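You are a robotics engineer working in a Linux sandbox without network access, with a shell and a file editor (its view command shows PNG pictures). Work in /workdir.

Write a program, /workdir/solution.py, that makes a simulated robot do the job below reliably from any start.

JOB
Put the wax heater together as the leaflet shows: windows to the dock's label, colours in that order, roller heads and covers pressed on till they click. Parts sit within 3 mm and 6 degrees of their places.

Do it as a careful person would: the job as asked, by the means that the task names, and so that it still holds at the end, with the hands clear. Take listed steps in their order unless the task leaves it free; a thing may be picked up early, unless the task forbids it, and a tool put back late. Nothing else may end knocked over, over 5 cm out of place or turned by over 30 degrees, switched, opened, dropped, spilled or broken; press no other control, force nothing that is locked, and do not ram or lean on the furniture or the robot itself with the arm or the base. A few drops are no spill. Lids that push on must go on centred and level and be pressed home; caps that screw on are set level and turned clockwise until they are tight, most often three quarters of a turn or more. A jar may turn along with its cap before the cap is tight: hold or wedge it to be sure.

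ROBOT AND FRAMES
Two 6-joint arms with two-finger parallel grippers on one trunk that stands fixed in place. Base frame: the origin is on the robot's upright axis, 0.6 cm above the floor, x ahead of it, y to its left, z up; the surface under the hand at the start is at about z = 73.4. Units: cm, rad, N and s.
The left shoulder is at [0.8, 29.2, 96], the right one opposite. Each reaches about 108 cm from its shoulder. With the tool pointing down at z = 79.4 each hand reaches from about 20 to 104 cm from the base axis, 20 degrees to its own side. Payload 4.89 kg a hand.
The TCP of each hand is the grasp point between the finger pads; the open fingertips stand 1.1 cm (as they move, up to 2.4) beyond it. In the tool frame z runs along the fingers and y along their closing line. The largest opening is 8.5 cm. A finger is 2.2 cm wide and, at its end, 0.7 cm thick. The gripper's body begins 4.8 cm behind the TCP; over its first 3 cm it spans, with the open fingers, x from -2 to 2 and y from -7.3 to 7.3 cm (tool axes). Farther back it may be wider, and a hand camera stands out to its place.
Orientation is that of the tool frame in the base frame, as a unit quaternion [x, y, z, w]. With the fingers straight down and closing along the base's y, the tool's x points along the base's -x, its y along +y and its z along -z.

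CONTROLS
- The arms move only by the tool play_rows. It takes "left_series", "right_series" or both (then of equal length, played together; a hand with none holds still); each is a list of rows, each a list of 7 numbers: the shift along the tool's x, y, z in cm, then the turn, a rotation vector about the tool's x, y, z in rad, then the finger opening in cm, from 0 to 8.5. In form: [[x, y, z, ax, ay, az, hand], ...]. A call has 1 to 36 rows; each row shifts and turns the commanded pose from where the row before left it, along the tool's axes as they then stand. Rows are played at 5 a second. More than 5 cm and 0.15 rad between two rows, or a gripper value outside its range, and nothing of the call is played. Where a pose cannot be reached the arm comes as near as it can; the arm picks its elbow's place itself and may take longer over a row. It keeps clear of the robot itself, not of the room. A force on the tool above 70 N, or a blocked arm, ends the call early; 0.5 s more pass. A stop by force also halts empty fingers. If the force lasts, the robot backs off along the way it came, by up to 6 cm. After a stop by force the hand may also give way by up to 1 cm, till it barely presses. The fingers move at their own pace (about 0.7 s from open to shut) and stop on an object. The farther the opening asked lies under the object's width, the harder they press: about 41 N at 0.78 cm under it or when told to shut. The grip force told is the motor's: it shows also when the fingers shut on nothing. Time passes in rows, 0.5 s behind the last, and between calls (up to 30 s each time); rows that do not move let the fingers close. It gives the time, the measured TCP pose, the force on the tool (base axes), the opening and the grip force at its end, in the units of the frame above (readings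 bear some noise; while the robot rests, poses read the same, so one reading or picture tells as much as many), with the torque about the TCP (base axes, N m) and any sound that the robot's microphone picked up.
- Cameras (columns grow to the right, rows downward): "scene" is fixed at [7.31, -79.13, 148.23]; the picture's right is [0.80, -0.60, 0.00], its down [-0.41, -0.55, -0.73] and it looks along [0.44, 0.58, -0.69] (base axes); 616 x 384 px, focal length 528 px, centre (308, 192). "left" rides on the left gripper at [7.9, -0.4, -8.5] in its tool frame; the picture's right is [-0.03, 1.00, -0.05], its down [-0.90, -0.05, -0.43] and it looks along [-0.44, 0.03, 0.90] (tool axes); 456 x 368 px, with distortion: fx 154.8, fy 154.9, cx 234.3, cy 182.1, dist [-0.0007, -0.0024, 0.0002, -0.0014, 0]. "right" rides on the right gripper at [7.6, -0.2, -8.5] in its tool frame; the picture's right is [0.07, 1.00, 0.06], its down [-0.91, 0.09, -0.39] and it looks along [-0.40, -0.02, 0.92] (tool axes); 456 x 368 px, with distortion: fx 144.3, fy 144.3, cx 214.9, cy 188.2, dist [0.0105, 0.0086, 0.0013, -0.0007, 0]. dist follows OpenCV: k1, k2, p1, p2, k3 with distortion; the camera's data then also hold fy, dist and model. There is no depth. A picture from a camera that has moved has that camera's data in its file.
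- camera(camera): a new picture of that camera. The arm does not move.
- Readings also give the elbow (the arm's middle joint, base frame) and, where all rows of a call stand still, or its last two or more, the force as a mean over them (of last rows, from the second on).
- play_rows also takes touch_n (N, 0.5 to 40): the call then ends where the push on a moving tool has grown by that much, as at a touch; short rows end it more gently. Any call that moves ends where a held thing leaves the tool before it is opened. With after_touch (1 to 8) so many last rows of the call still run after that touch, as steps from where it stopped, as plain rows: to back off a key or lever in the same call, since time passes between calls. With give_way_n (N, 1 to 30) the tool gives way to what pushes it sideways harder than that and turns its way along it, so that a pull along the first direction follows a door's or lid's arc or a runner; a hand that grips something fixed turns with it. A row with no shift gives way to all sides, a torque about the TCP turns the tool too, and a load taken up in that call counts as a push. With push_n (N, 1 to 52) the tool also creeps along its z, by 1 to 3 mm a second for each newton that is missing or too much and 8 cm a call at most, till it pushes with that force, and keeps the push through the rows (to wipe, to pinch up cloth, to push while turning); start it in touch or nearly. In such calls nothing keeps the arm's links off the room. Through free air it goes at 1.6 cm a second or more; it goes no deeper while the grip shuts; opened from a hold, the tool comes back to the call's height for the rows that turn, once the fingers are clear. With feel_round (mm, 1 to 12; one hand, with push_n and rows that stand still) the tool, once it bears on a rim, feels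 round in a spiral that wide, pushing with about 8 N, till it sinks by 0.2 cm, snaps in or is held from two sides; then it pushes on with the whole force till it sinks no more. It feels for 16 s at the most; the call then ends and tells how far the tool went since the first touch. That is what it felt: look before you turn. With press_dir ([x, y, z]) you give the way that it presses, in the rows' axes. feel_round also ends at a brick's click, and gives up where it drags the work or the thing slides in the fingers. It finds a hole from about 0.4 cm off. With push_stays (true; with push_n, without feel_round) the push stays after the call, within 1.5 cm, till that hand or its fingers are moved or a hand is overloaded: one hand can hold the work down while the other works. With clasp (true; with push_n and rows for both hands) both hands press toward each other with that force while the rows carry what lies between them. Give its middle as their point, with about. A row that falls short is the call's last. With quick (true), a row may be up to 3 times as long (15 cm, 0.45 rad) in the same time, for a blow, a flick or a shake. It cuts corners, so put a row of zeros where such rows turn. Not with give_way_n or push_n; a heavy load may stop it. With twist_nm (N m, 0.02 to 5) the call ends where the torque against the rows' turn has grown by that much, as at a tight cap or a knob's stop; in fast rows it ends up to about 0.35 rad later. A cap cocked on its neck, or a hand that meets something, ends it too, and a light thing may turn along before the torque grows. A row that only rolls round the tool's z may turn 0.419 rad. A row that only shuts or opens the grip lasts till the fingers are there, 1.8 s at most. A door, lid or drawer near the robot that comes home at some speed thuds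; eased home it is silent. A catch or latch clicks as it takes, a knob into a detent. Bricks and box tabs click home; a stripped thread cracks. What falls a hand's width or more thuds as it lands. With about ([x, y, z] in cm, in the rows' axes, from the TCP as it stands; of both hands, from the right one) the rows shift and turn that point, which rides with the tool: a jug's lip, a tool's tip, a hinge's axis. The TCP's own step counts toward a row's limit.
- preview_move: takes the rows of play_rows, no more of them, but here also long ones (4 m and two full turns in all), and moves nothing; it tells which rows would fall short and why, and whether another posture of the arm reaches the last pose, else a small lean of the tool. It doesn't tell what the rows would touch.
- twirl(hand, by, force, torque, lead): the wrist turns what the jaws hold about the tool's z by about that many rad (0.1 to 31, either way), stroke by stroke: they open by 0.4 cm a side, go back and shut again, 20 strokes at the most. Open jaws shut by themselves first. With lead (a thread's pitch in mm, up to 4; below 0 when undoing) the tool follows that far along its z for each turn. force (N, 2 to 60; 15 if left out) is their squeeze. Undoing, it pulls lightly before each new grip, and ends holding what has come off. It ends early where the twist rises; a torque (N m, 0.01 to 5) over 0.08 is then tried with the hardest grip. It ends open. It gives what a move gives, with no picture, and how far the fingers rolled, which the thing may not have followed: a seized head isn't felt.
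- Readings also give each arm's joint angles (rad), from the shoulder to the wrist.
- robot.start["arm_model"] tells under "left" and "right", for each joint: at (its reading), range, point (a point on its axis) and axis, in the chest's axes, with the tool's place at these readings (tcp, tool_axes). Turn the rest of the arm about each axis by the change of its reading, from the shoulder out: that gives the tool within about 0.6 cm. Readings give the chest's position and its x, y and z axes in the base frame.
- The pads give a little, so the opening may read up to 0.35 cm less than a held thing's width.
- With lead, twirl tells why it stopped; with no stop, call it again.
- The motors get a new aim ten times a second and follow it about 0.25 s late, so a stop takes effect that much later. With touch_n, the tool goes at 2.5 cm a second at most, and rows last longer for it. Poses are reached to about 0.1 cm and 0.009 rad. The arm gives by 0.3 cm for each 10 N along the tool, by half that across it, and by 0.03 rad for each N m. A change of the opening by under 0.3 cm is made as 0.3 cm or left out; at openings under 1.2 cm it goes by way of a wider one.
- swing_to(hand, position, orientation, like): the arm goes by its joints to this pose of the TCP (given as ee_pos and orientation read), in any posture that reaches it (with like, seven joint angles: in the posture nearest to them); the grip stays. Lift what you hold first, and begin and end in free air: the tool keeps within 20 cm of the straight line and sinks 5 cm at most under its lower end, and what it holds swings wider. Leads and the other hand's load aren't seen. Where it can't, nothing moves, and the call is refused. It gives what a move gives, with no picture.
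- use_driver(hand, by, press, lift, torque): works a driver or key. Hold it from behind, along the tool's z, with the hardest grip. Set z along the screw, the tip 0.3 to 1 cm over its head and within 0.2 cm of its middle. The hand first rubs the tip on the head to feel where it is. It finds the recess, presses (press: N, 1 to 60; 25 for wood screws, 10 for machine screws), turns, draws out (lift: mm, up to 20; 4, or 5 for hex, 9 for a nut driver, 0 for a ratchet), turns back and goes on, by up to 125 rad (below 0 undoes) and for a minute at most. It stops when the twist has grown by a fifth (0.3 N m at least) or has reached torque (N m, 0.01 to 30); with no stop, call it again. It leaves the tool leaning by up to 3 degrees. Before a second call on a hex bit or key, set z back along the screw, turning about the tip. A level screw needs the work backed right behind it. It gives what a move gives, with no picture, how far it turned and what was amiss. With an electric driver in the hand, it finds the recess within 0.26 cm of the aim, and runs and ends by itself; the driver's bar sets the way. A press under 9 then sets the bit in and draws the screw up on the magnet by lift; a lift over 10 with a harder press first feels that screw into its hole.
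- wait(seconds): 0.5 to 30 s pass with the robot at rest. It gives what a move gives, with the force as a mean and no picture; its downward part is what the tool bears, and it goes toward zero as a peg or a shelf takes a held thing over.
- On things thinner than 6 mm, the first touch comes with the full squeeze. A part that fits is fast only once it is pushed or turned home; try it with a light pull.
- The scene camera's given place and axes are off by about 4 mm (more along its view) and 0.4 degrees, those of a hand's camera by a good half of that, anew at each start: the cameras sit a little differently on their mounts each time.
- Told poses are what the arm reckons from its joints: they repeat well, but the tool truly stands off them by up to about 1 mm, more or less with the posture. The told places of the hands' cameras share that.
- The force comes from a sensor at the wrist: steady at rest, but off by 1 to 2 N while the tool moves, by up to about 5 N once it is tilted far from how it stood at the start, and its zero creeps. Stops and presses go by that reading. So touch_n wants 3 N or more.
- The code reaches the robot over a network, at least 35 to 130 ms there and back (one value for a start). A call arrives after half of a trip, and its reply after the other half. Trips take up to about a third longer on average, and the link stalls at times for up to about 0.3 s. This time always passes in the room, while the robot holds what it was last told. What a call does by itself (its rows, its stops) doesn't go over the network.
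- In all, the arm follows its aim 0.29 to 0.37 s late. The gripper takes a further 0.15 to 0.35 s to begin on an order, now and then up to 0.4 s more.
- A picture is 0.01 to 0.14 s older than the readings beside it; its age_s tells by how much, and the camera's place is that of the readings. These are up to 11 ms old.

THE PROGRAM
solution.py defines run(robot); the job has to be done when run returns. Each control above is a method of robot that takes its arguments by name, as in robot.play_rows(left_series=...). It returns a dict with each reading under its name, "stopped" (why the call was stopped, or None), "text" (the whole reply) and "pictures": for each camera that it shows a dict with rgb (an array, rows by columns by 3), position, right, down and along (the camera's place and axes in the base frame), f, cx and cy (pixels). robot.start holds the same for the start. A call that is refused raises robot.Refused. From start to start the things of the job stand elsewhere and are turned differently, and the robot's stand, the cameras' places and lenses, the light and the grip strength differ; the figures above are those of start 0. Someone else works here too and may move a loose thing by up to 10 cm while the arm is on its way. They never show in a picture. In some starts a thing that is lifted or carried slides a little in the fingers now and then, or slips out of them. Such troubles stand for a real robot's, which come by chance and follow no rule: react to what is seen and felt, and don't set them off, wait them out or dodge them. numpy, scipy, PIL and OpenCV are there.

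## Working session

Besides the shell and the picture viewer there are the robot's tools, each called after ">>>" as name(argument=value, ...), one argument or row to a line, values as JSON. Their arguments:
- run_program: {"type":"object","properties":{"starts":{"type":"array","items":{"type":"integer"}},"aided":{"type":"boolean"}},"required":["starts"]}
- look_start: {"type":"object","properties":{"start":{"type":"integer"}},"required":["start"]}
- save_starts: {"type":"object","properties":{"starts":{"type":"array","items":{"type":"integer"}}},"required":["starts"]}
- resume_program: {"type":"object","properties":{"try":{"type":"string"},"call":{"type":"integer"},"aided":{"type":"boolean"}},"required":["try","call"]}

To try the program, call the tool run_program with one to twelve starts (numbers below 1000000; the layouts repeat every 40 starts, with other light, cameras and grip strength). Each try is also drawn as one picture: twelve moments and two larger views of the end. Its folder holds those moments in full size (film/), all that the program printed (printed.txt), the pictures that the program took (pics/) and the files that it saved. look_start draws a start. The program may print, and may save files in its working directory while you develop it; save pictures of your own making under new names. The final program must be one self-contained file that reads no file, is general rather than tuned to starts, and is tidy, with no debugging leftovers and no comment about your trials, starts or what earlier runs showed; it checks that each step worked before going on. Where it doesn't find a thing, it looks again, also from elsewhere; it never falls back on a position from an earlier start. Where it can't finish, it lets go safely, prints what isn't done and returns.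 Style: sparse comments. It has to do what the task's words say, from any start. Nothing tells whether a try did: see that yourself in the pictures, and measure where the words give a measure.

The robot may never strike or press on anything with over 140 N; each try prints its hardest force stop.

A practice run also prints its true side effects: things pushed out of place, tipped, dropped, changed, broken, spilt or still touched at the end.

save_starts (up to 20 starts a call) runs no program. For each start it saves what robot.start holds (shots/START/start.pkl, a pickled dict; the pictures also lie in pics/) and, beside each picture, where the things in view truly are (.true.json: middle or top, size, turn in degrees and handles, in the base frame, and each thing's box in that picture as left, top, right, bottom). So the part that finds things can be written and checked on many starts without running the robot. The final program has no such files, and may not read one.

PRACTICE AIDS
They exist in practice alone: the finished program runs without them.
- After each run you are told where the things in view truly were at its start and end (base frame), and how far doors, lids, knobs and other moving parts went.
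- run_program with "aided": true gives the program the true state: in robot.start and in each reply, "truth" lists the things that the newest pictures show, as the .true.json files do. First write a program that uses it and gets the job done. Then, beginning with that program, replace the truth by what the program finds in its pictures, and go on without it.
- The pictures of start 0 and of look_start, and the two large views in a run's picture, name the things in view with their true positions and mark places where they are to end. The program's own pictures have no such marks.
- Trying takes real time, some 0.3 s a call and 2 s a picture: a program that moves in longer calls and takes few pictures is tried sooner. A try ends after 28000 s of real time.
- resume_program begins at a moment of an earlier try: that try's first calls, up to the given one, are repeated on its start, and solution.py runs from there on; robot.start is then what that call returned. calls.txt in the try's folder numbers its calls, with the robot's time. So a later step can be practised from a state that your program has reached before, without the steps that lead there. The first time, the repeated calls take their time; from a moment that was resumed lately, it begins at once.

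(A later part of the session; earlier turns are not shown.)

>>> run_program(
  starts=[1,4,7,9,12,20,26,30],
  aided=true,
)

```text
start 1: the program ran to its end; ended at 1745 s after 820 calls; force stops 0; side effects: wax cartridge0 was dropped, not set down; wax cartridge2 was dropped, not set down; picture: runs/017_start1/film.png
truly, at the start (base frame, cm): cartridge heater middle [73.9, 25.0, 80.5], turned 56.0 degrees; yellow wax cartridge middle [93.9, -15.9, 80.8], turned 119.0 degrees; cartridge heater middle [59.4, 18.6, 80.5], turned 106.0 degrees; pink wax cartridge middle [90.8, -19.9, 80.8], turned -76.0 degrees; cartridge heater middle [64.5, 29.0, 80.5], turned 78.0 degrees; green wax cartridge middle [81.6, -32.5, 79.6], turned 89.0 degrees; roller head middle [86.6, 8.4, 76.3], turned 179.0 degrees; dust cover middle [60.5, 2.8, 76.9], turned 31.0 degrees; roller head middle [50.0, 25.0, 75.1], turned -59.0 degrees; dust cover middle [74.5, -9.9, 76.9], turned -64.0 degrees; roller head middle [85.6, -9.5, 76.3], turned -157.0 degrees; dust cover middle [64.4, 10.7, 76.9], turned 153.0 degrees; heater dock middle [79.9, 4.3, 77.0], turned -60.0 degrees; black job board middle [76.0, 2.0, 75.7], turned -60.0 degrees
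truly, at the end (base frame, cm): cartridge heater middle [83.5, -2.5, 82.0], turned -60.0 degrees; yellow wax cartridge middle [62.4, 4.1, 79.7], turned -59.0 degrees; cartridge heater middle [79.7, 4.2, 82.0], turned -60.0 degrees; pink wax cartridge middle [79.5, 4.0, 84.7], turned -60.0 degrees; cartridge heater middle [75.9, 10.6, 82.0], turned -60.0 degrees; green wax cartridge middle [85.1, 15.2, 76.3], turned 52.0 degrees; roller head middle [67.2, -4.4, 76.3], turned 133.0 degrees; dust cover middle [60.1, 2.6, 76.9], turned 32.0 degrees; roller head middle [50.0, 25.0, 75.1], turned -59.0 degrees; dust cover middle [76.0, -14.4, 76.9], turned -7.0 degrees; roller head middle [85.6, -9.5, 76.3], turned -157.0 degrees; dust cover middle [53.5, 15.7, 76.9], turned -129.0 degrees
Not done: yellow cartridge 1, green cartridge 3, roller head 2, roller head 1, roller head 3, cover 2, cover 1, cover 3
clock 1744.6 real 1644 cpu 245 317 TROUBLE the yellow cartridge is not home 367 TROUBLE the tool met something 439 TROUBLE the yellow cartridge is not home

start 4: the program ran to its end; ended at 2215 s after 1098 calls; force stops 0; side effects: none; picture: runs/017_start4/film.png
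truly, at the start (base frame, cm): cartridge heater middle [34.0, 34.8, 76.6], turned -120.0 degrees; yellow wax cartridge middle [41.3, -35.5, 80.5], turned -2.0 degrees; cartridge heater middle [29.7, 24.5, 81.4], turned 83.0 degrees; pink wax cartridge middle [50.2, -25.6, 81.7], turned 91.0 degrees; cartridge heater middle [47.4, 32.4, 80.2], turned 42.0 degrees; green wax cartridge middle [51.5, -40.9, 76.0], turned -13.0 degrees; roller head middle [36.7, 22.4, 77.2], turned -165.0 degrees; dust cover middle [47.7, -18.0, 77.8], turned 107.0 degrees; roller head middle [44.5, 20.7, 77.2], turned 171.0 degrees; dust cover middle [28.7, 13.2, 77.8], turned 49.0 degrees; roller head middle [57.2, 6.0, 77.2], turned 51.0 degrees; dust cover middle [34.3, -12.4, 77.8], turned -30.0 degrees; wax heater leaflet middle [75.2, -9.1, 88.2], turned -93.0 degrees; towel middle [73.1, 35.3, 77.4], its own corners [[83.2, 38.8, 77.1], [79.4, 28.8, 75.2], [79.7, 30.0, 75.8], [67.0, 47.7, 76.0]], 23% lying open; heater dock middle [47.8, -1.2, 77.9], turned -89.0 degrees; black job board middle [43.3, -1.2, 76.6], turned -89.0 degrees
truly, at the end (base frame, cm): cartridge heater middle [47.7, 6.4, 82.6], turned -89.0 degrees; yellow wax cartridge middle [47.7, 6.4, 85.3], turned -89.0 degrees; cartridge heater middle [48.0, -8.8, 82.6], turned -89.0 degrees; pink wax cartridge middle [47.8, -1.2, 85.3], turned 91.0 degrees; cartridge heater middle [47.9, -1.2, 82.6], turned -89.0 degrees; green wax cartridge middle [48.1, -8.8, 85.3], turned 91.0 degrees; roller head middle [48.1, -8.8, 91.5], turned 91.0 degrees; dust cover middle [47.9, -1.2, 90.7], turned 91.0 degrees; roller head middle [47.6, 6.4, 91.6], turned 91.0 degrees; dust cover middle [47.7, 6.4, 90.7], turned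 92.0 degrees; roller head middle [47.8, -1.2, 91.6], turned 91.0 degrees; dust cover middle [55.9, -8.4, 79.4], turned -4.0 degrees; pump head middle [60.0, -78.8, 81.7], turned -89.0 degrees
Not done: cover 3
clock 2214.6 real 1936 cpu 167 83 TROUBLE the rows must be a list of 1 to 36 entr 598 TROUBLE the roller head is not where it was se 851 TROUBLE the cover is not where it was seen

start 7: the program ran to its end; ended at 1715 s after 883 calls; force stops 0; side effects: none; picture: runs/017_start7/film.png
truly, at the start (base frame, cm): cartridge heater middle [52.7, 27.2, 81.2], turned 142.0 degrees; yellow wax cartridge middle [67.2, -33.3, 80.3], turned -94.0 degrees; cartridge heater middle [53.0, 20.4, 81.2], turned -7.0 degrees; pink wax cartridge middle [78.0, -35.9, 75.8], turned 2.0 degrees; cartridge heater middle [62.8, 34.0, 80.0], turned -13.0 degrees; green wax cartridge middle [58.4, -33.6, 80.3], turned -173.0 degrees; roller head middle [77.9, 27.4, 77.0], turned 84.0 degrees; dust cover middle [56.9, -9.7, 77.6], turned 120.0 degrees; roller head middle [49.5, -15.9, 75.8], turned 93.0 degrees; dust cover middle [73.9, -15.7, 77.6], turned -125.0 degrees; roller head middle [82.0, -5.1, 77.0], turned 49.0 degrees; dust cover middle [65.8, -16.4, 77.6], turned 90.0 degrees; towel middle [94.2, 39.6, 77.1], its own corners [[104.0, 43.8, 76.9], [100.9, 33.5, 74.9], [101.1, 34.7, 75.5], [87.3, 51.6, 75.8]], 23% lying open; heater dock middle [71.3, 1.5, 77.7], turned -85.0 degrees
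truly, at the end (base frame, cm): cartridge heater middle [72.0, -6.0, 82.4], turned -85.0 degrees; yellow wax cartridge middle [70.8, 9.0, 85.1], turned -85.0 degrees; cartridge heater middle [71.4, 1.4, 82.4], turned -85.0 degrees; pink wax cartridge middle [71.4, 1.5, 85.1], turned -85.0 degrees; cartridge heater middle [70.7, 9.0, 82.4], turned -85.0 degrees; green wax cartridge middle [72.0, -6.0, 85.1], turned -85.0 degrees; roller head middle [71.4, 1.5, 91.3], turned 95.0 degrees; dust cover middle [56.9, -9.7, 77.6], turned 120.0 degrees; roller head middle [70.8, 9.0, 91.3], turned 94.0 degrees; dust cover middle [57.1, 3.3, 77.6], turned -85.0 degrees; roller head middle [88.3, -4.5, 75.8], turned 95.0 degrees; dust cover middle [65.8, -16.4, 77.6], turned 90.0 degrees
Not done: roller head 3, cover 2, cover 1, cover 3
clock 1714.6 real 1479 cpu 130 536 TROUBLE stopped in row 12 (left hand): the hel 656 TROUBLE there is no room to take the roller he 688 TROUBLE there is no room to take the roller he

start 9: the program ran to its end; ended at 1328 s after 643 calls; force stops 0; side effects: none; picture: runs/017_start9/film.png
truly, at the start (base frame, cm): cartridge heater middle [34.4, 12.5, 79.9], turned 0.0 degrees; yellow wax cartridge middle [47.2, -38.0, 79.0], turned -52.0 degrees; cartridge heater middle [42.6, 13.2, 79.9], turned 62.0 degrees; pink wax cartridge middle [50.5, -28.8, 80.2], turned 89.0 degrees; cartridge heater middle [56.8, 21.7, 79.9], turned -94.0 degrees; green wax cartridge middle [41.2, -17.2, 80.2], turned 21.0 degrees; roller head middle [42.2, 23.7, 75.8], turned -132.0 degrees; dust cover middle [33.5, -18.3, 77.4], turned -166.0 degrees; roller head middle [33.7, 6.4, 75.8], turned 79.0 degrees; dust cover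 middle [32.5, -8.5, 76.3], turned 69.0 degrees; roller head middle [58.9, -10.2, 75.8], turned 85.0 degrees; dust cover middle [57.5, -26.1, 76.3], turned -10.0 degrees; wax heater leaflet middle [75.4, -18.3, 86.7], turned -102.0 degrees; heater dock middle [50.0, -4.3, 76.4], turned -94.0 degrees; black job board middle [45.5, -4.0, 75.1], turned -94.0 degrees; towel middle [78.1, 30.2, 75.9], its own corners [[88.4, 32.8, 75.6], [83.9, 23.2, 73.7], [84.3, 24.3, 74.3], [73.0, 43.0, 74.5]], 23% lying open
truly, at the end (base frame, cm): cartridge heater middle [49.5, -11.9, 81.1], turned -94.0 degrees; cartridge heater middle [50.1, -4.2, 81.1], turned -94.0 degrees; pink wax cartridge middle [50.1, -4.2, 83.8], turned 86.0 degrees; cartridge heater middle [50.5, 3.4, 81.1], turned -94.0 degrees; green wax cartridge middle [46.2, -29.8, 76.8], turned 0.0 degrees; roller head middle [42.2, 23.7, 75.8], turned -132.0 degrees; dust cover middle [36.9, -18.6, 76.3], turned 126.0 degrees; roller head middle [33.7, 6.4, 75.8], turned 79.0 degrees; dust cover middle [32.5, -8.5, 76.3], turned 69.0 degrees; roller head middle [40.2, 2.4, 75.8], turned 86.0 degrees; dust cover middle [49.5, -46.2, 75.1], turned -93.0 degrees; pump head middle [56.2, -82.6, 80.2], turned -94.0 degrees
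Not done: green cartridge 3, roller head 2, roller head 1, roller head 3, cover 2, cover 1, cover 3
clock 1327.9 real 1240 cpu 117 467 TROUBLE the tool met something 472 TROUBLE the tool met something 477 TROUBLE the tool met something

start 12: the program ran to its end; ended at 1379 s after 665 calls; force stops 0; side effects: none; picture: runs/017_start12/film.png
truly, at the start (base frame, cm): cartridge heater middle [35.1, 14.6, 80.6], turned 98.0 degrees; yellow wax cartridge middle [47.2, -26.5, 79.8], turned -42.0 degrees; cartridge heater middle [45.3, 28.4, 80.6], turned 19.0 degrees; pink wax cartridge middle [58.0, -22.8, 79.8], turned 9.0 degrees; cartridge heater middle [48.6, 42.2, 79.4], turned -161.0 degrees; green wax cartridge middle [62.9, -4.6, 81.0], turned -31.0 degrees; roller head middle [33.5, 8.1, 76.5], turned 86.0 degrees; dust cover middle [37.2, -24.4, 76.8], turned 56.0 degrees; roller head middle [33.0, 39.3, 75.3], turned 39.0 degrees; dust cover middle [35.8, 0.6, 77.0], turned -74.0 degrees; roller head middle [50.5, 23.6, 76.5], turned -167.0 degrees; dust cover middle [39.0, -10.1, 77.0], turned -172.0 degrees; heater dock middle [53.7, 8.5, 77.1], turned -84.0 degrees; black job board middle [49.2, 8.1, 75.8], turned -84.0 degrees; wax heater leaflet middle [82.2, 8.2, 87.4], turned -96.0 degrees
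truly, at the end (base frame, cm): cartridge heater middle [53.1, 16.0, 81.8], turned -84.0 degrees; yellow wax cartridge middle [53.1, 16.1, 84.6], turned -84.0 degrees; cartridge heater middle [54.6, 1.0, 81.8], turned -84.0 degrees; pink wax cartridge middle [53.8, 8.6, 84.6], turned 96.0 degrees; cartridge heater middle [53.8, 8.6, 81.8], turned -84.0 degrees; green wax cartridge middle [54.7, 1.0, 84.6], turned -84.0 degrees; roller head middle [52.8, 29.4, 76.8], turned -19.0 degrees; dust cover middle [37.3, -24.5, 76.8], turned 56.0 degrees; roller head middle [33.0, 39.3, 75.3], turned 39.0 degrees; dust cover middle [35.9, 0.6, 77.0], turned -75.0 degrees; roller head middle [53.7, 8.6, 90.8], turned -84.0 degrees; dust cover middle [39.1, -10.0, 77.0], turned -172.0 degrees; pump head middle [72.4, -67.8, 80.9], turned -84.0 degrees
Not done: roller head 1, roller head 3, cover 2, cover 1, cover 3
clock 1379.0 real 1305 cpu 104 334 TROUBLE the rows must be a list of 1 to 36 ent 526 TROUBLE the tool met something

start 20: the program ran to its end; ended at 614 s after 292 calls; force stops 0; side effects: none; picture: runs/017_start20/film.png
truly, at the start (base frame, cm): yellow wax cartridge middle [40.2, -35.8, 80.4], turned -159.0 degrees; cartridge heater middle [50.6, 22.6, 81.3], turned 4.0 degrees; pink wax cartridge middle [52.7, -39.3, 77.1], turned -171.0 degrees; cartridge heater middle [46.2, 32.5, 80.1], turned -165.0 degrees; green wax cartridge middle [39.4, -11.1, 81.6], turned -150.0 degrees; roller head middle [35.4, 18.5, 77.1], turned 4.0 degrees; dust cover middle [28.8, -20.8, 77.7], turned 50.0 degrees; roller head middle [32.2, 2.5, 77.1], turned -162.0 degrees; dust cover middle [43.7, 18.0, 77.7], turned 116.0 degrees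; roller head middle [57.1, 7.3, 77.1], turned -36.0 degrees; dust cover middle [58.1, -10.2, 77.7], turned -123.0 degrees; wax heater leaflet middle [73.5, -1.0, 88.1], turned -87.0 degrees; heater dock middle [47.4, -0.7, 77.8], turned -85.0 degrees; black job board middle [43.0, -1.1, 76.5], turned -85.0 degrees; towel middle [70.0, 37.6, 77.3], its own corners [[79.7, 41.8, 77.0], [76.7, 31.6, 75.1], [77.0, 32.7, 75.7], [63.0, 49.5, 75.9]], 23% lying open
truly, at the end (base frame, cm): cartridge heater middle [26.1, 35.8, 77.6], turned -86.0 degrees; yellow wax cartridge middle [40.2, -35.8, 80.4], turned -159.0 degrees; cartridge heater middle [47.5, -0.7, 82.5], turned -85.0 degrees; pink wax cartridge middle [52.7, -39.3, 77.1], turned -171.0 degrees; cartridge heater middle [46.8, 6.9, 82.5], turned -85.0 degrees; green wax cartridge middle [39.5, -11.1, 81.6], turned -150.0 degrees; roller head middle [32.0, 13.0, 77.1], turned -85.0 degrees; dust cover middle [28.8, -20.8, 77.7], turned 50.0 degrees; roller head middle [32.2, 2.5, 77.1], turned -162.0 degrees; dust cover middle [42.5, 23.7, 77.7], turned 99.0 degrees; roller head middle [57.1, 7.3, 77.1], turned -36.0 degrees; dust cover middle [58.1, -10.2, 77.7], turned -123.0 degrees; pump head middle [65.5, -77.2, 81.6], turned -85.0 degrees
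Not done: heater 3, pink cartridge 2, yellow cartridge 1, green cartridge 3, roller head 2, roller head 1, roller head 3, cover 2, cover 1, cover 3
clock 613.5 real 523 cpu 72 160 TROUBLE the heater is not where it was seen 227 TROUBLE the arm fell short 236 TROUBLE the arm fell short

start 26: the program ran to its end; ended at 1917 s after 938 calls; force stops 0; side effects: wax cover0 is still touched; picture: runs/017_start26/film.png
truly, at the start (base frame, cm): cartridge heater middle [58.9, 37.7, 75.0], turned 151.0 degrees; yellow wax cartridge middle [52.3, -24.8, 80.2], turned 81.0 degrees; cartridge heater middle [73.3, 23.3, 79.8], turned 104.0 degrees; pink wax cartridge middle [56.9, -23.8, 80.2], turned 73.0 degrees; cartridge heater middle [61.9, 32.2, 78.6], turned 75.0 degrees; green wax cartridge middle [68.8, -32.8, 80.2], turned 18.0 degrees; roller head middle [56.4, 14.0, 75.7], turned 146.0 degrees; dust cover middle [38.2, -27.6, 76.2], turned 46.0 degrees; roller head middle [47.8, 4.6, 75.7], turned -169.0 degrees; dust cover middle [61.3, -34.3, 75.8], turned -124.0 degrees; roller head middle [58.1, 20.2, 75.7], turned -33.0 degrees; dust cover middle [46.1, -3.0, 76.2], turned -123.0 degrees; heater dock middle [63.1, -1.8, 76.3], turned -99.0 degrees; black job board middle [58.7, -1.1, 75.0], turned -99.0 degrees; towel middle [94.5, 29.7, 75.8], its own corners [[105.0, 31.4, 75.6], [99.5, 22.2, 73.6], [100.0, 23.3, 74.2], [90.6, 43.0, 74.5]], 23% lying open
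truly, at the end (base frame, cm): cartridge heater middle [62.0, -9.3, 81.0], turned -99.0 degrees; yellow wax cartridge middle [64.4, 5.8, 83.8], turned 81.0 degrees; cartridge heater middle [63.2, -1.8, 81.0], turned -99.0 degrees; pink wax cartridge middle [63.2, -1.8, 83.8], turned -99.0 degrees; cartridge heater middle [64.4, 5.8, 81.0], turned -99.0 degrees; green wax cartridge middle [62.0, -9.3, 83.8], turned -99.0 degrees; roller head middle [64.4, 5.8, 90.0], turned 81.0 degrees; dust cover middle [72.5, 14.6, 77.3], turned 73.0 degrees; roller head middle [62.0, -9.3, 90.0], turned 81.0 degrees; dust cover middle [61.3, -34.4, 75.8], turned -124.0 degrees; roller head middle [63.2, -1.8, 90.0], turned 81.0 degrees; dust cover middle [63.2, -1.8, 89.2], turned 81.0 degrees; heater dock middle [63.2, -1.8, 76.3], turned -99.0 degrees; black job board middle [58.7, -1.1, 75.0], turned -99.0 degrees; towel middle [94.5, 29.7, 75.8], its own corners [[105.0, 31.4, 75.6], [99.5, 22.2, 73.6], [100.0, 23.3, 74.2], [90.6, 43.0, 74.5]], 23% lying open; wax heater leaflet middle [88.2, -10.6, 86.6], turned -98.0 degrees
Stopped: the rows must be a list of 1 to 36 entries
Not done: cover 1, cover 3
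clock 1916.5 real 1675 cpu 135 66 TROUBLE stopped in row 3 (left hand): the held  439 TROUBLE the green cartridge is not where it wa 849 TROUBLE stopped in row 3 (left hand): the held

start 30: the program ran to its end; ended at 1475 s after 744 calls; force stops 0; side effects: none; picture: runs/017_start30/film.png
truly, at the start (base frame, cm): cartridge heater middle [66.6, 13.0, 80.3], turned -78.0 degrees; yellow wax cartridge middle [61.8, -34.2, 79.4], turned 146.0 degrees; cartridge heater middle [35.4, 13.6, 80.3], turned -74.0 degrees; pink wax cartridge middle [76.2, -35.8, 75.0], turned -141.0 degrees; cartridge heater middle [42.7, 35.4, 75.5], turned -142.0 degrees; green wax cartridge middle [42.5, -11.1, 80.6], turned 109.0 degrees; roller head middle [62.7, 28.0, 76.2], turned 132.0 degrees; dust cover middle [73.2, -10.1, 76.7], turned -102.0 degrees; roller head middle [56.1, -13.0, 76.2], turned 99.0 degrees; dust cover middle [45.0, -0.3, 76.7], turned -59.0 degrees; roller head middle [61.8, 21.0, 76.2], turned 36.0 degrees; dust cover middle [62.6, -15.7, 76.7], turned 1.0 degrees; towel middle [75.6, 42.1, 76.3], its own corners [[84.5, 47.9, 76.1], [83.2, 37.2, 74.1], [83.3, 38.4, 74.7], [66.7, 52.6, 74.9]], 23% lying open; heater dock middle [59.7, 0.6, 76.8], turned -75.0 degrees; black job board middle [55.4, -0.6, 75.5], turned -75.0 degrees; wax heater leaflet middle [86.3, 4.4, 87.1], turned -72.0 degrees
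truly, at the end (base frame, cm): cartridge heater middle [59.7, 0.5, 81.5], turned -75.0 degrees; yellow wax cartridge middle [57.8, 7.9, 84.2], turned 106.0 degrees; cartridge heater middle [57.7, 7.9, 81.5], turned -75.0 degrees; pink wax cartridge middle [59.7, 0.5, 84.2], turned 105.0 degrees; cartridge heater middle [61.6, -6.7, 81.5], turned -75.0 degrees; green wax cartridge middle [61.7, -6.8, 84.2], turned -75.0 degrees; roller head middle [61.7, -6.8, 90.5], turned 105.0 degrees; dust cover middle [82.9, -22.2, 76.6], turned -64.0 degrees; roller head middle [57.7, 7.9, 90.5], turned 105.0 degrees; dust cover middle [59.7, 0.5, 89.6], turned 105.0 degrees; roller head middle [59.6, 0.5, 90.5], turned 105.0 degrees; dust cover middle [57.7, 7.9, 89.6], turned 105.0 degrees
Not done: cover 3
clock 1475.4 real 1340 cpu 98 216 TROUBLE stopped in row 9 (right hand): the hel 507 TROUBLE the cover is not where it was seen 636 TROUBLE the cover is not where it was seen
```

```bash
cd /workdir && ls && ls runs | tail -20 && wc -l src/*.py && cat dev/wrap.py && cat dev/ev.sh
```

```text
data
dev
pics
runs
shots
solution.py
src
start0
013_start0
013_start3
013_start6
013_start8
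014_start0
015_start0
016_start15
016_start18
016_start2
016_start3
016_start6
016_start8
017_start1
017_start12
017_start20
017_start26
017_start30
017_start4
017_start7
017_start9
  164 src/a_geometry.py
  164 src/b_shapes.py
   87 src/c_views.py
   93 src/d_edges.py
  294 src/e_search.py
  280 src/f_arms.py
  217 src/g_plan.py
  457 src/h_job.py
 1756 total


import pickle, time, traceback
np.set_printoptions(precision=2, suppress=True, linewidth=170)
JOB = None; LOG = []; OUT = []; T0 = time.time()
TN = {'heater': 'cartridge heater', 'roller head': 'roller head', 'cover': 'dust cover', **{k.name: k.name.replace(' ', ' wax ') for k in CARTRIDGES}}
class Spy:
    def __init__(s, r): s.r = r; s.start = s.last = r.start; s.Refused = r.Refused; s.n = 0
    def play_rows(s, **k):
        key = [a for a in k if 'series' in a][0]; rows = k[key]
        drop = DROP and JOB and JOB.held and len(k) == 1 and len(rows) > 9 and rows[0][6] == 0 and DICE.random() < DROP * len(rows) / 36
        if drop:
            i = DICE.integers(1, len(rows) - 3); w = min(s.last[key.split('_')[0] + '_opening'] + 1.5, 8.5)
            k[key] = rows[:i] + [[*r[:6], w] for r in rows[i:i + 4]] + [[0.] * 7] * 3
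        s.n += 1; s.last = s.r.play_rows(**k)
        if drop: note('drop', JOB.held.kind.name, int(i), len(rows)); s.last['stopped'] = s.last['stopped'] or 'test drop'
        LOG.append(dict(tag='rows', n=s.n, args=k, state={a: b for a, b in s.last.items() if a not in ('pictures', 'truth')}))
        h = [l for l in s.last['text'].splitlines() if 'heard' in l and 'snap' not in l]
        if h: note('HEARD', h)
        return s.last
    def camera(s, camera):
        s.n += 1; r = s.r.camera(camera=camera)
        LOG.append(dict(tag='pic', n=s.n, cam=camera, pic=r['pictures'][camera], truth=r.get('truth') or [], state={a: b for a, b in s.last.items() if a not in ('pictures', 'truth', 'text', 'arm_model')}))
        return r
    def __getattr__(s, a): s.n += 1; return getattr(s.r, a)
def true_near(name, pose, back=1):
    T = [t for l in [l for l in LOG if l['tag'] == 'pic'][-back:] for t in l['truth'] if t['name'] == TN[name]]
    return min(T, key=lambda t: norm(place(pose) - t['centre'])) if T else None
def note(tag, *a, **k):
    LOG.append(dict(tag=tag, n=SPY.n, a=[x if isinstance(x, (str, int, float, list, np.ndarray)) else str(x) for x in a], **k)); e = ''
    if 'pose' in k:
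        t = true_near(a[0], k['pose'], {'found': 12, 'inspect': 3}.get(tag, 1)); P = k['pose']
        if t: e = f" | true-est {np.array(t['centre']) - place(P)} yaw {(t['yaw'] - np.degrees(np.arctan2(P[1, 0], P[0, 0])) + 90) % 180 - 90:.1f} tilt {t['tilt']}/{np.degrees(np.arccos(np.clip(P[2, 2], -1, 1))):.0f}"
    OUT.append(f"{SPY.n} {tag} {' '.join(map(str, a))}{e}".replace('np.float64', '')); open('notes.txt', 'w').write('\n'.join(OUT) + '\n')
KINDS = {k.name: k for k in (HEATER, HEAD, COVER, *CARTRIDGES)}
def keep(job, tag='state', *a):
    global JOB; JOB = job
    note(tag, len(job.todo), *a, dock=job.bench.dock, fixed=job.bench.fixed, cameras={h: dict(vars(c)) for h, c in job.rig.cameras.items()}, asked=dict(job.rig.asked),
         parts=[(p.kind.name, p.pose, p.slot) for p in job.bench.parts], todo=[(k.name, s) for k, s in job.todo], active=job.active and job.active.hand)
def restore(job):
    S = SAVED
    if not S: return False
    job.bench = Bench(job.arms, S['dock'], None); job.bench.fixed = S['fixed']; job.rig.asked = S['asked']
    for h, c in S['cameras'].items(): vars(job.rig.cameras[h]).update(c)
    for k, P, s in S['parts']: job.bench.parts.append(Part(KINDS[k], P)); job.bench.parts[-1].slot = s
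    job.todo = [(KINDS[k], s) for k, s in S['todo']]; job.active = S['active'] and job.arms[HANDS.index(S['active'])]
    note('dock', dock=S['dock'], cameras=S['cameras'])
    return True
real_run = run
def run(robot):
    global SPY, DICE
    SPY = Spy(robot); DICE = np.random.default_rng(int(abs(sum(robot.start['left_ee_pos'])) * 100))
    if SAVED: SPY.start = SPY.last = SPY.wait(seconds=.5)
    try: real_run(SPY)
    except Exception: note('CRASH', traceback.format_exc()); print(traceback.format_exc()[-600:])
    pickle.dump(LOG, open('log.pkl', 'wb'))
    print('clock', SPY.last['clock'], 'real', round(time.time() - T0), 'cpu', round(time.process_time()), *[o[:50] for o in OUT if o.split()[1] in ('TROUBLE', 'CRASH') and 'test drop' not in o][:3], sep=' ')
#!/bin/bash
# events of runs
for d in "$@"; do echo "== $d"; grep -E "^[0-9]+ ([A-Z]+|drop) |found [a-z ]+[0-9.]+ 0.3( |$)" runs/$d/notes.txt | grep -v HEARD | sed 's/; the commanded.*//;s/stopped in row//;s/true-est//;s/roller //;s/ cartridge//' | cut -c1-110; done
```

```bash
cd /workdir && cat src/h_job.py
```

```text
# ---------------------------------------------------------------- the job

ORDER = (1, 0, 2)
TASKS = [(kind or CARTRIDGES[slot], slot) for kind in (HEATER, None, HEAD, COVER) for slot in ORDER]
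PECKS = [(0, 0), (0.25, 0), (-0.25, 0), (0, 0.22), (0, -0.22), (0.5, 0), (-0.5, 0),
         (0.25, 0.22), (-0.25, 0.22), (0.25, -0.22), (-0.25, -0.22), (0.75, 0), (-0.75, 0), (0, 0)]
MISHAPS = 7


def slip(kind, eye, before, after):
    """How far a held part's foot has moved, in units of what the hand's camera can tell."""
    foot = -Z * kind.size / 2
    move, sight = apply(after, foot) - apply(before, foot), unit(apply(before, foot) - eye)
    return np.hypot(norm(cross(move, sight)) / 0.22, move @ sight / (0.8 if kind is HEAD else 0.35))


class Job:
    def __init__(self, robot):
        self.rig = Rig(robot)
        self.arms = self.rig.arms
        self.bench = self.active = None
        self.held = self.hold = self.seen = None
        self.todo, self.sweeps = list(TASKS), 0

    # moving about

    def pose(self, arm):
        return self.rig.tool(arm.hand)

    def layer(self):
        """The height up to which things that have been moved unseen may stand."""
        return 11.2 if any(kind.step < 2 for kind, _ in self.todo) else 3.5

    def roomy(self, arm, tools):
        layer = self.bench.dock @ span((-52, 60), (-26, 30), (TABLE, self.layer()))
        return arm.clearance(tools, OPEN, [*self.bench.obstacles(), layer])

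    def way(self, arm, start, goal, opening, part=None, hold=None):
        """An empty hand keeps high; a part is carried low and away from the table's edge."""
        def risk(points):
            x, y, z = np.moveaxis(apply(inv(self.bench.dock), points), -1, 0)
            low = 10 * np.clip(self.layer() + 1.5 - z, 0, 1)
            if part is None:
                return low
            edge = np.exp(np.minimum(0.2 * z + 1 - np.minimum(y + 24.8, x + 53) / 4, 1))
            return z / 10 + 8 * edge + low * (len(self.bench.loose()) < len(self.todo))

        return route(arm, start, goal, opening, self.bench.obstacles(part), risk, part and hold @ part.kind.box)

    def go(self, arm, goal):
        """Move one arm to a pose, with the other one parked; tells whether there was a way."""
        opening = max(self.rig.asked[arm.hand], round(self.rig.opening(arm.hand), 1))
        way = self.way(arm, self.pose(arm), goal, opening, self.held, self.hold)
        if way is None:
            return False
        if self.active not in (None, arm):
            self.park()
        self.active = arm
        self.rig.follow(arm, way)
        return True

    def park(self):
        if self.active and not self.go(self.active, self.active.park):
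            raise Trouble('no free way to park an arm')
        self.active = None

    def back_off(self, distance):
        tool = self.pose(self.active)
        path = slid(tool, way_out(tool), np.linspace(0, distance, 6))
        path = path[np.isfinite(self.active.stretch(path))]
        if len(path):
            self.rig.follow(self.active, path[-1:])

    def open_wide(self, arm):
        """Open the fingers out of the camera's way, where there is room for that."""
        if arm.clearance(self.pose(arm), OPEN, self.bench.obstacles()) > 0.5:
            self.rig.asked[arm.hand] = OPEN

    def look_from(self, arm, tool):
        self.open_wide(arm)
        if not self.go(arm, tool):
            return None
        if self.rig.asked[arm.hand] != OPEN:
            self.rig.grip(arm.hand, OPEN)
        return self.rig.look(arm.hand)

    # looking

    def find_dock(self):
        views, dock = [], None
        for arm in self.arms:
            self.rig.follow(arm, [shift(z=max(112 - self.pose(arm)[2, 3], 0)) @ self.pose(arm), arm.park])
        for x, y, lean in ((60, 16, 12), (75, 10, 20), (45, 20, 0)):
            for arm in self.arms:
                self.rig.follow(arm, [shift(x, arm.sign * y, 112) @ spin(Y, 180 - lean)])
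                views.append(self.rig.look(arm.hand))
                self.rig.follow(arm, [arm.park])
            dock = spot_dock(views)
            if dock is not None:
                break
        else:
            raise Trouble('the dock was not found')
        self.measure_dock(dock, views)
        views += self.sweep([(0, -13, 23, 0, 20), (3, 0, 25, 75, 0), (-3, 0, 25, -75, 0)])
        self.measure_dock(self.bench.dock, views)
        note('dock', dock=self.bench.dock, cameras={h: vars(c) for h, c in self.rig.cameras.items()})  # DEV
        return views

    def measure_dock(self, dock, views):
        dock = calibrate(dock, views)
        learn_colours(dock, views)
        self.bench = Bench(self.arms, dock, leaflet_box(dock, views))

    def sweep(self, extra=()):
        """Pictures of the whole table, each half by the nearer hand, from a little elsewhere each time."""
        views, aside = [], (0, 3, -3)[self.sweeps % 3]
        self.sweeps += 1
        stands = [(x + aside, y + aside, 31, 0, -5) for x, y in ((41, -20), (41, 4), (24, 4), (24, -20), (7, -20), (7, 4))]
        for arm in sorted(self.arms, key=lambda arm: arm is not self.active):
            for x, y, z, yaw, lean in [*stands, *extra]:
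                tools = np.array([self.bench.dock @ shift(-arm.sign * x, y - back * (1 if y > -15 else -1), z)
                                  @ spin(Z, 90 - arm.sign * yaw) @ spin(Y, 180 - lean - (0 if yaw or y < -15 else 2.5 * back))
                                  @ shift(*-arm.eye) for back in range(0, 25, 2)])
                looks = (self.look_from(arm, tool) for tool in tools[self.roomy(arm, tools) > 1])
                views += itertools.islice(filter(None, looks), 1)
        return views

    def survey(self, views=None):
        """Find all loose parts anew, looking again from elsewhere while some are missing."""
        views = views or self.sweep()
        keep(self, 'survey', len(views))  # DEV
        self.bench.locate(self.todo, views)
        if len(self.bench.loose()) < len(self.todo):
            views += self.sweep()
            keep(self, 'survey', len(views))  # DEV
            self.bench.locate(self.todo, views)

    def look_at(self, target, bearing, near, screens):
        """A close, slanting picture of a point from one side, or None."""
        tools, costs, options = [], [], []
        for far, rise, aside, roll in itertools.product((0, 4, 9), (50, 62, 76), (0, -18, 18), range(0, 360, 30)):
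            sight = -apply(spin(Z, bearing) @ spin(Y, -rise), X)
            eye = target - (near + far) * sight
            tools.append(shift(*eye) @ turn(turn_between(-Z, sight)) @ spin(Y, 180) @ spin(Z, roll) @ spin(X, aside) @ spin(Y, 11))
            costs.append(3 * far + 1.3 * (rise - 50))
        costs = costs + 50 * hidden(target, place(np.array(tools)), screens)
        for arm in self.arms:
            own = tools @ shift(*-arm.eye)
            total = costs + arm.length(self.pose(arm), own) + 15 * (arm is not self.active)
            options += [(total[k], arm, own[k]) for k in np.flatnonzero((tilt(own) < 0.95) & (self.roomy(arm, own) > 2.1))]
        options.sort(key=lambda option: option[0])
        return next(filter(None, (self.look_from(arm, tool) for _, arm, tool in options[:5])), None)

    def inspect(self, part):
        """Look at a part from close by to get its exact pose and which way round it lies."""
        kind, bench, views = part.kind, self.bench, []
        level = part.pose[:3, abs(part.pose[2, :3]).argmin()]
        for first in (45, 0):
            bearings = np.degrees(np.arctan2(level[1], level[0])) + first + np.arange(0, 360, 90)
            views += filter(None, [self.look_at(place(part.pose), bearing, 15 + 0.7 * kind.size[2], bench.others(part))
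                                   for bearing in bearings])
            if len(views) < 2:
                continue
            fit, margin = examine(kind, part.pose, bench.dock, views, bench.others(part))
            if fit.share < kind.sure + 0.1:
                fits = [fit, *tumbled(bench.glow(kind, views, part), place(part.pose), bench.dock, bench.others(part))]
                fit, margin = examine(kind, max(fits, key=lambda fit: fit.evidence).pose, bench.dock, views, bench.others(part))
            note('inspect', kind.name, len(views), round(fit.share, 2), round(margin, 2), before=part.pose, pose=fit.pose, others=bench.others(part))  # DEV
            if fit.share < SHOWN:
                break
            if margin > 1.2 or not first:
                part.pose = fit.pose
                return
        bench.phantoms.append((kind, place(part.pose)))
        raise Lost(f'the {kind.name} is not where it was seen')

    # handling

    def take(self, part, transfer):
        """Grip a part; tells whether there was a way to it and on to its goal."""
        arm, grasp, rig, bench, kind = transfer.arm, transfer.grasp, self.rig, self.bench, part.kind
        tool, hover = part.pose @ grasp.pose, shift(z=kind.depth + 2) @ transfer.goal @ grasp.pose
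        if not self.way(arm, tool, hover, grasp.width, part, inv(grasp.pose)):
            return False
        up = way_out(tool)
        rise = (apply(part.box, CUBE) @ up).max() - (apply(tool @ arm.gripper(transfer.before)[0], CUBE) @ up).min() + 1.5
        rig.asked[arm.hand] = transfer.before
        if not self.go(arm, shift(*rise * up) @ tool):
            return False
        share, _ = support(kind.shape, part.pose, [rig.look(arm.hand)], [*bench.dock @ SCREENS, *bench.others(part)])
        note('hover', part.kind.name, round(share, 2), arm.hand, 'xyz'[grasp.axis], round(np.degrees(tilt(tool))), round(np.degrees(tilt(hover))), round(grasp.area, 1), pose=part.pose, others=self.bench.others(part))  # DEV
        if share < 0.12:
            raise Lost(f'the {kind.name} has been moved')
        if rig.probe(arm.hand, tool, 7) and (place(self.pose(arm)) - place(tool)) @ up > 0.25:
            raise Lost('the fingers met something')
        if abs(rig.grip(arm.hand, 0) - grasp.width) > 0.4:
            rig.grip(arm.hand, transfer.before)
            raise Lost('the grip missed')
        hold = inv(self.pose(arm)) @ part.pose
        hold[:3, :3], hold[1, 3] = grasp.pose[:3, :3].T, 0
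        self.seen, share = fit_in_hand(kind, rig.look(arm.hand), hold)
        note('gripped', part.kind.name, rig.opening(arm.hand), round(share, 2), round(slip(kind, arm.eye, hold, self.seen), 1), pose=self.pose(arm) @ hold)  # DEV
        self.held, self.hold = part, self.seen if share > 0.5 and slip(kind, arm.eye, hold, self.seen) > 1.7 else hold
        return True

    def watch_hold(self):
        """Check that the part is still in the fingers, and follow it if it has slid."""
        arm, kind = self.active, self.held.kind
        seen, share = fit_in_hand(kind, self.rig.look(arm.hand), self.seen)
        note('carried', kind.name, self.rig.opening(arm.hand), round(share, 2), round(slip(kind, arm.eye, self.seen, seen), 1), pose=self.pose(arm) @ self.hold)  # DEV
        if self.rig.opening(arm.hand) < 1:
            raise Lost(f'the {kind.name} slipped out')
        if share > 0.45 and min(slip(kind, arm.eye, before, seen) for before in (self.seen, self.hold)) > 1:
            self.hold, self.seen = seen if kind is HEAD else seen @ inv(self.seen) @ self.hold, seen
            note('SLID', kind.name, pose=self.pose(arm) @ self.hold)  # DEV

    def bring(self, goal, height):
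        """Carry the held part to this height above a goal."""
        if not self.go(self.active, shift(z=height) @ goal @ inv(self.hold)):
            raise Trouble('no free way for the ' + self.held.kind.name)
        self.watch_hold()

    def let_go(self, pose, opening):
        self.rig.grip(self.active.hand, opening)
        part, self.held = self.held, None
        part.pose = pose
        self.back_off(4.5)
        self.rig.look(self.active.hand)  # DEV
        note('released', part.kind.name, pose=part.pose)  # DEV

    def set_down(self, goal, opening):
        self.bring(goal, 2)
        self.rig.probe(self.active.hand, shift(z=-1) @ goal @ inv(self.hold), 4, 0.15)
        self.held.moves += 1
        self.let_go(goal, opening)

    def lower(self, target, rim):
        """Lower the held part toward the tool's `target` and push, unless it stands as high as on the `rim`.

        Gives whether it is home, and the height at which it bore a light push.
        """
        kind, rig, hand = self.held.kind, self.rig, self.active.hand

        def left():
            return rig.tool(hand)[2, 3] - target[2, 3]

        def tell(what):  # DEV
            note('  ' + what, self.bench.dock[:3, :3].T @ (place(rig.tool(hand)) - place(target)), rig.state[hand + '_ft_force'], rig.clicked, (rig.state['stopped'] or '')[:17])  # DEV
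        rig.probe(hand, shift(z=left()) @ target, 5, 0.2)
        tell('over')  # DEV
        if left() > kind.depth - 0.6:
            rig.probe(hand, shift(z=kind.depth - 0.6) @ target, 4, 0.15)
            tell('mouth')  # DEV
        if 0.3 < left() < kind.depth - 0.3:
            rig.probe(hand, target, 35 if kind.tight > 1 else 10, 0.3)
            tell('lower')  # DEV
        if left() > kind.tight + 0.9:
            return False, np.inf
        rig.press(hand, 20, target[2, 3])
        tell('light')  # DEV
        height = left()
        for force in kind.pushes if height < rim - 0.08 or kind is COVER else ():
            if not (rig.clicked and left() < 0.15):
                rig.press(hand, force, target[2, 3])
                tell('press')  # DEV
            if not kind.clicks and left() < 0.15:
                break
        return rig.clicked if kind.clicks else abs(left()) < (0.9 if kind is HEATER else 0.25), height

    def seat(self, goal, opening):
        """Bring the held part to its seat, feel for the mouth, and push it home."""
        part, kind = self.held, self.held.kind
        self.bring(goal, kind.depth + 2)
        self.rig.clicked, rim = False, np.inf
        for across, along in PECKS:
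            target = goal @ inv(self.hold)
            home, height = self.lower(shift(*across * cross(Z, target[:3, 1]) + along * target[:3, 1]) @ target, rim)
            if home or (not kind.clicks and (self.pose(self.active) - target)[2, 3] < kind.depth - 1.2):
                break
            note('PECK', kind.name, round(height, 2))  # DEV
            rim = min(rim, height)
            self.back_off(1.0)
            if (self.pose(self.active) - target)[2, 3] > kind.depth:
                self.watch_hold()
        else:
            raise Trouble(f'the {kind.name} does not go into its seat')
        self.let_go(goal, opening)
        if not home:
            self.press_home(part, goal, kind.tight)

    def press_home(self, part, seat, height):
        """Press with the fingertips on a part that stands up to `height` above its seat."""
        rig, kind = self.rig, part.kind
        part.pose, rig.clicked = shift(z=height) @ seat, False
        arms = sorted(self.arms, key=lambda arm: arm is not self.active)
        opening, yaws = (4.6, (90, -90)) if kind is HEATER else (0, (0, 180, 90, -90))
        for lean, arm, yaw in itertools.product((0, 10, -10, 20, -20), arms, yaws):
            tool = (shift(z=kind.size[2] / 2 + abs(lean) / 70) @ seat @ spin(X, lean) @ spin(Z, yaw) @ spin(Y, 180)
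                    @ shift(z=-fingertip(opening)))
            if arm.clearance(tool, opening, self.bench.obstacles(part)) > 0.1 and self.go(arm, shift(z=height + 2) @ tool):
                rig.grip(arm.hand, opening)
                rig.probe(arm.hand, shift(z=-0.6) @ tool, 5, 0.25)
                for force in (20, *kind.pushes):
                    if not rig.clicked:
                        rig.press(arm.hand, force, tool[2, 3])
                left = self.pose(arm)[2, 3] - tool[2, 3]
                note('PRESSED', kind.name, round(left, 2), rig.clicked)  # DEV
                part.pose = seat
                self.back_off(3)
                if rig.clicked or abs(left) < 0.35:
                    return
                break
        raise Lost(f'the {kind.name} is not home')

    def carry(self, part, ways, put):
        """Take a part by the first of the ways that the arm can go, and put it there."""
        for transfer in itertools.islice(ways, 40):
            if self.take(part, transfer):
                put(transfer.goal, transfer.after)
                return True
        return False

    def put_aside(self):
        """Set the held part down in the open."""
        arm, part = self.active, self.held
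        width, obstacles = round(self.rig.opening(arm.hand), 1), self.bench.obstacles(part)
        for goal in sorted(sum(self.bench.free_poses(part), []), key=lambda goal: tilt(goal @ inv(self.hold)) > 1):
            way = approach(arm, goal @ inv(self.hold), width, obstacles, (1.4, 0.7), 6)
            if way and self.go(arm, shift(z=2) @ goal @ inv(self.hold)):
                return self.set_down(goal, way[1])
        return self.set_down(part.pose, width + 0.9)

    def get_clear(self):
        """After a mishap, take the hand back and empty it."""
        arm = self.active
        if arm is None:
            return
        self.rig.play(arm.hand, np.zeros((8, 6)))
        if self.rig.opening(arm.hand) < 1:
            self.held = None
        self.rig.give_way(arm)
        if self.held:
            self.put_aside()
        else:
            self.back_off(3)

    def make_room(self, part, slot):
        """Set a part down in the open, or else a neighbour that is in the way."""
        bench = self.bench
        near = sorted(bench.loose(), key=lambda other: gaps(other.box, part.box).min() - (other is part))
        for least, other in itertools.product((0.25, -0.1), near[:4]):
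            if other.moves < 3 and gaps(other.box, part.box).min() < 9 and bench.can_take(other, least):
                if other is not part:
                    self.inspect(other)
                note('MOVE', other.kind.name, least)  # DEV
                if self.carry(other, bench.to_free_spot(other, slot, least), self.set_down):
                    return
        raise Lost('there is no room to take the ' + part.kind.name)

    def choose(self, tasks):
        """The part and the slot that are easiest to do now."""
        options = []
        for kind, slot in dict(reversed(tasks)).items():
            for part in self.bench.loose(kind):
                transfer = next(self.bench.to_seat(part, slot, enough=0.5), None)
                cost = transfer.cost + (transfer.arm is not self.active) if transfer else 99 - self.bench.can_take(part)
                on_dock = gaps(part.box, self.bench.dock @ DOCK_BODY @ np.diag([1, 1, 12, 1])).min() < 0
                options.append((cost - 200 * on_dock, len(options), part, slot))
        if not options:
            raise Lost('no part for this step is in sight')
        return min(options)[2:]

    def advance(self):
        """Seat one part of the step at hand, or make room for that."""
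        tasks = [task for task in self.todo if task[0].step == self.todo[0][0].step]
        part, slot = self.choose(tasks)
        self.inspect(part)
        for kind, other in tasks:
            seat = self.bench.sits_in(part, other) if kind is part.kind else None
            if seat is not None:
                self.press_home(part, seat, (part.pose - seat)[2, 3])
                slot = other
                break
        else:
            if not self.carry(part, self.bench.to_seat(part, slot), self.seat):
                self.make_room(part, slot)
                return
        part.slot = slot
        self.todo.remove((part.kind, slot))

    def clear_the_dock(self):
        """Move away the parts that could no longer be taken once the stacks stand."""
        for part in filter(self.bench.gets_shut_in, self.bench.loose()):
            self.inspect(part)
            if self.bench.gets_shut_in(part) and self.bench.can_take(part):
                note('MOVE', part.kind.name, 'early')  # DEV
                self.carry(part, self.bench.to_free_spot(part, 1, 0.25), self.set_down)

    def check_windows(self):
        """Look at the seated heaters from the label's side, and take back any that faces away."""
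        bench = self.bench
        view = self.look_at(apply(bench.dock, 7 * Z), np.degrees(np.arctan2(-bench.dock[1, 1], -bench.dock[0, 1])), 22, [])
        for part in bench.parts if view else ():
            if part.kind is HEATER and part.slot is not None:
                turned = part.pose @ spin(Z, 180)
                right, wrong = (Fit(HEATER, pose, bench.dock, [view], bench.others(part)) for pose in (part.pose, turned))
                note('window', round(right.share, 2), round(right.evidence, 1), round(wrong.share, 2), round(wrong.evidence, 1))  # DEV
                if wrong.share > HEATER.sure and wrong.evidence > 1.1 * right.evidence:
                    self.todo.insert(0, (HEATER, part.slot))
                    part.pose, part.slot = turned, None

    def work(self):
        restore(self)  # DEV
        if self.bench is None:
            self.survey(self.find_dock())
        mishaps, cleared, troubled, lost = 0, False, False, False
        for _ in range(70):
            if not self.todo or mishaps > MISHAPS:
                return
            try:
                if troubled:
                    self.get_clear()
                if lost:
                    self.survey()
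                troubled, lost, before = False, False, list(self.todo)
                keep(self)  # DEV
                if not cleared and before[0][0] is HEATER:
                    self.clear_the_dock()
                    cleared = True
                self.advance()
                if before[0][0] is HEATER and self.todo[0][0] is not HEATER:
                    self.check_windows()
                if len(self.todo) < len(before):
                    mishaps = 0
            except Trouble as trouble:
                note('TROUBLE', trouble)  # DEV
                mishaps, lost, troubled = mishaps + 1, troubled or isinstance(trouble, Lost), True

    def leave(self):
        if self.held:
            self.get_clear()
        if self.active:
            self.open_wide(self.active)
        self.park()


def run(robot):
    job = Job(robot)
    for stage in (job.work, job.leave):
        try:
            stage()
        except Trouble as trouble:
            print('Stopped:', trouble)
    if job.todo:
        print('Not done:', ', '.join(f'{kind.name} {slot + 1}' for kind, slot in job.todo))
```

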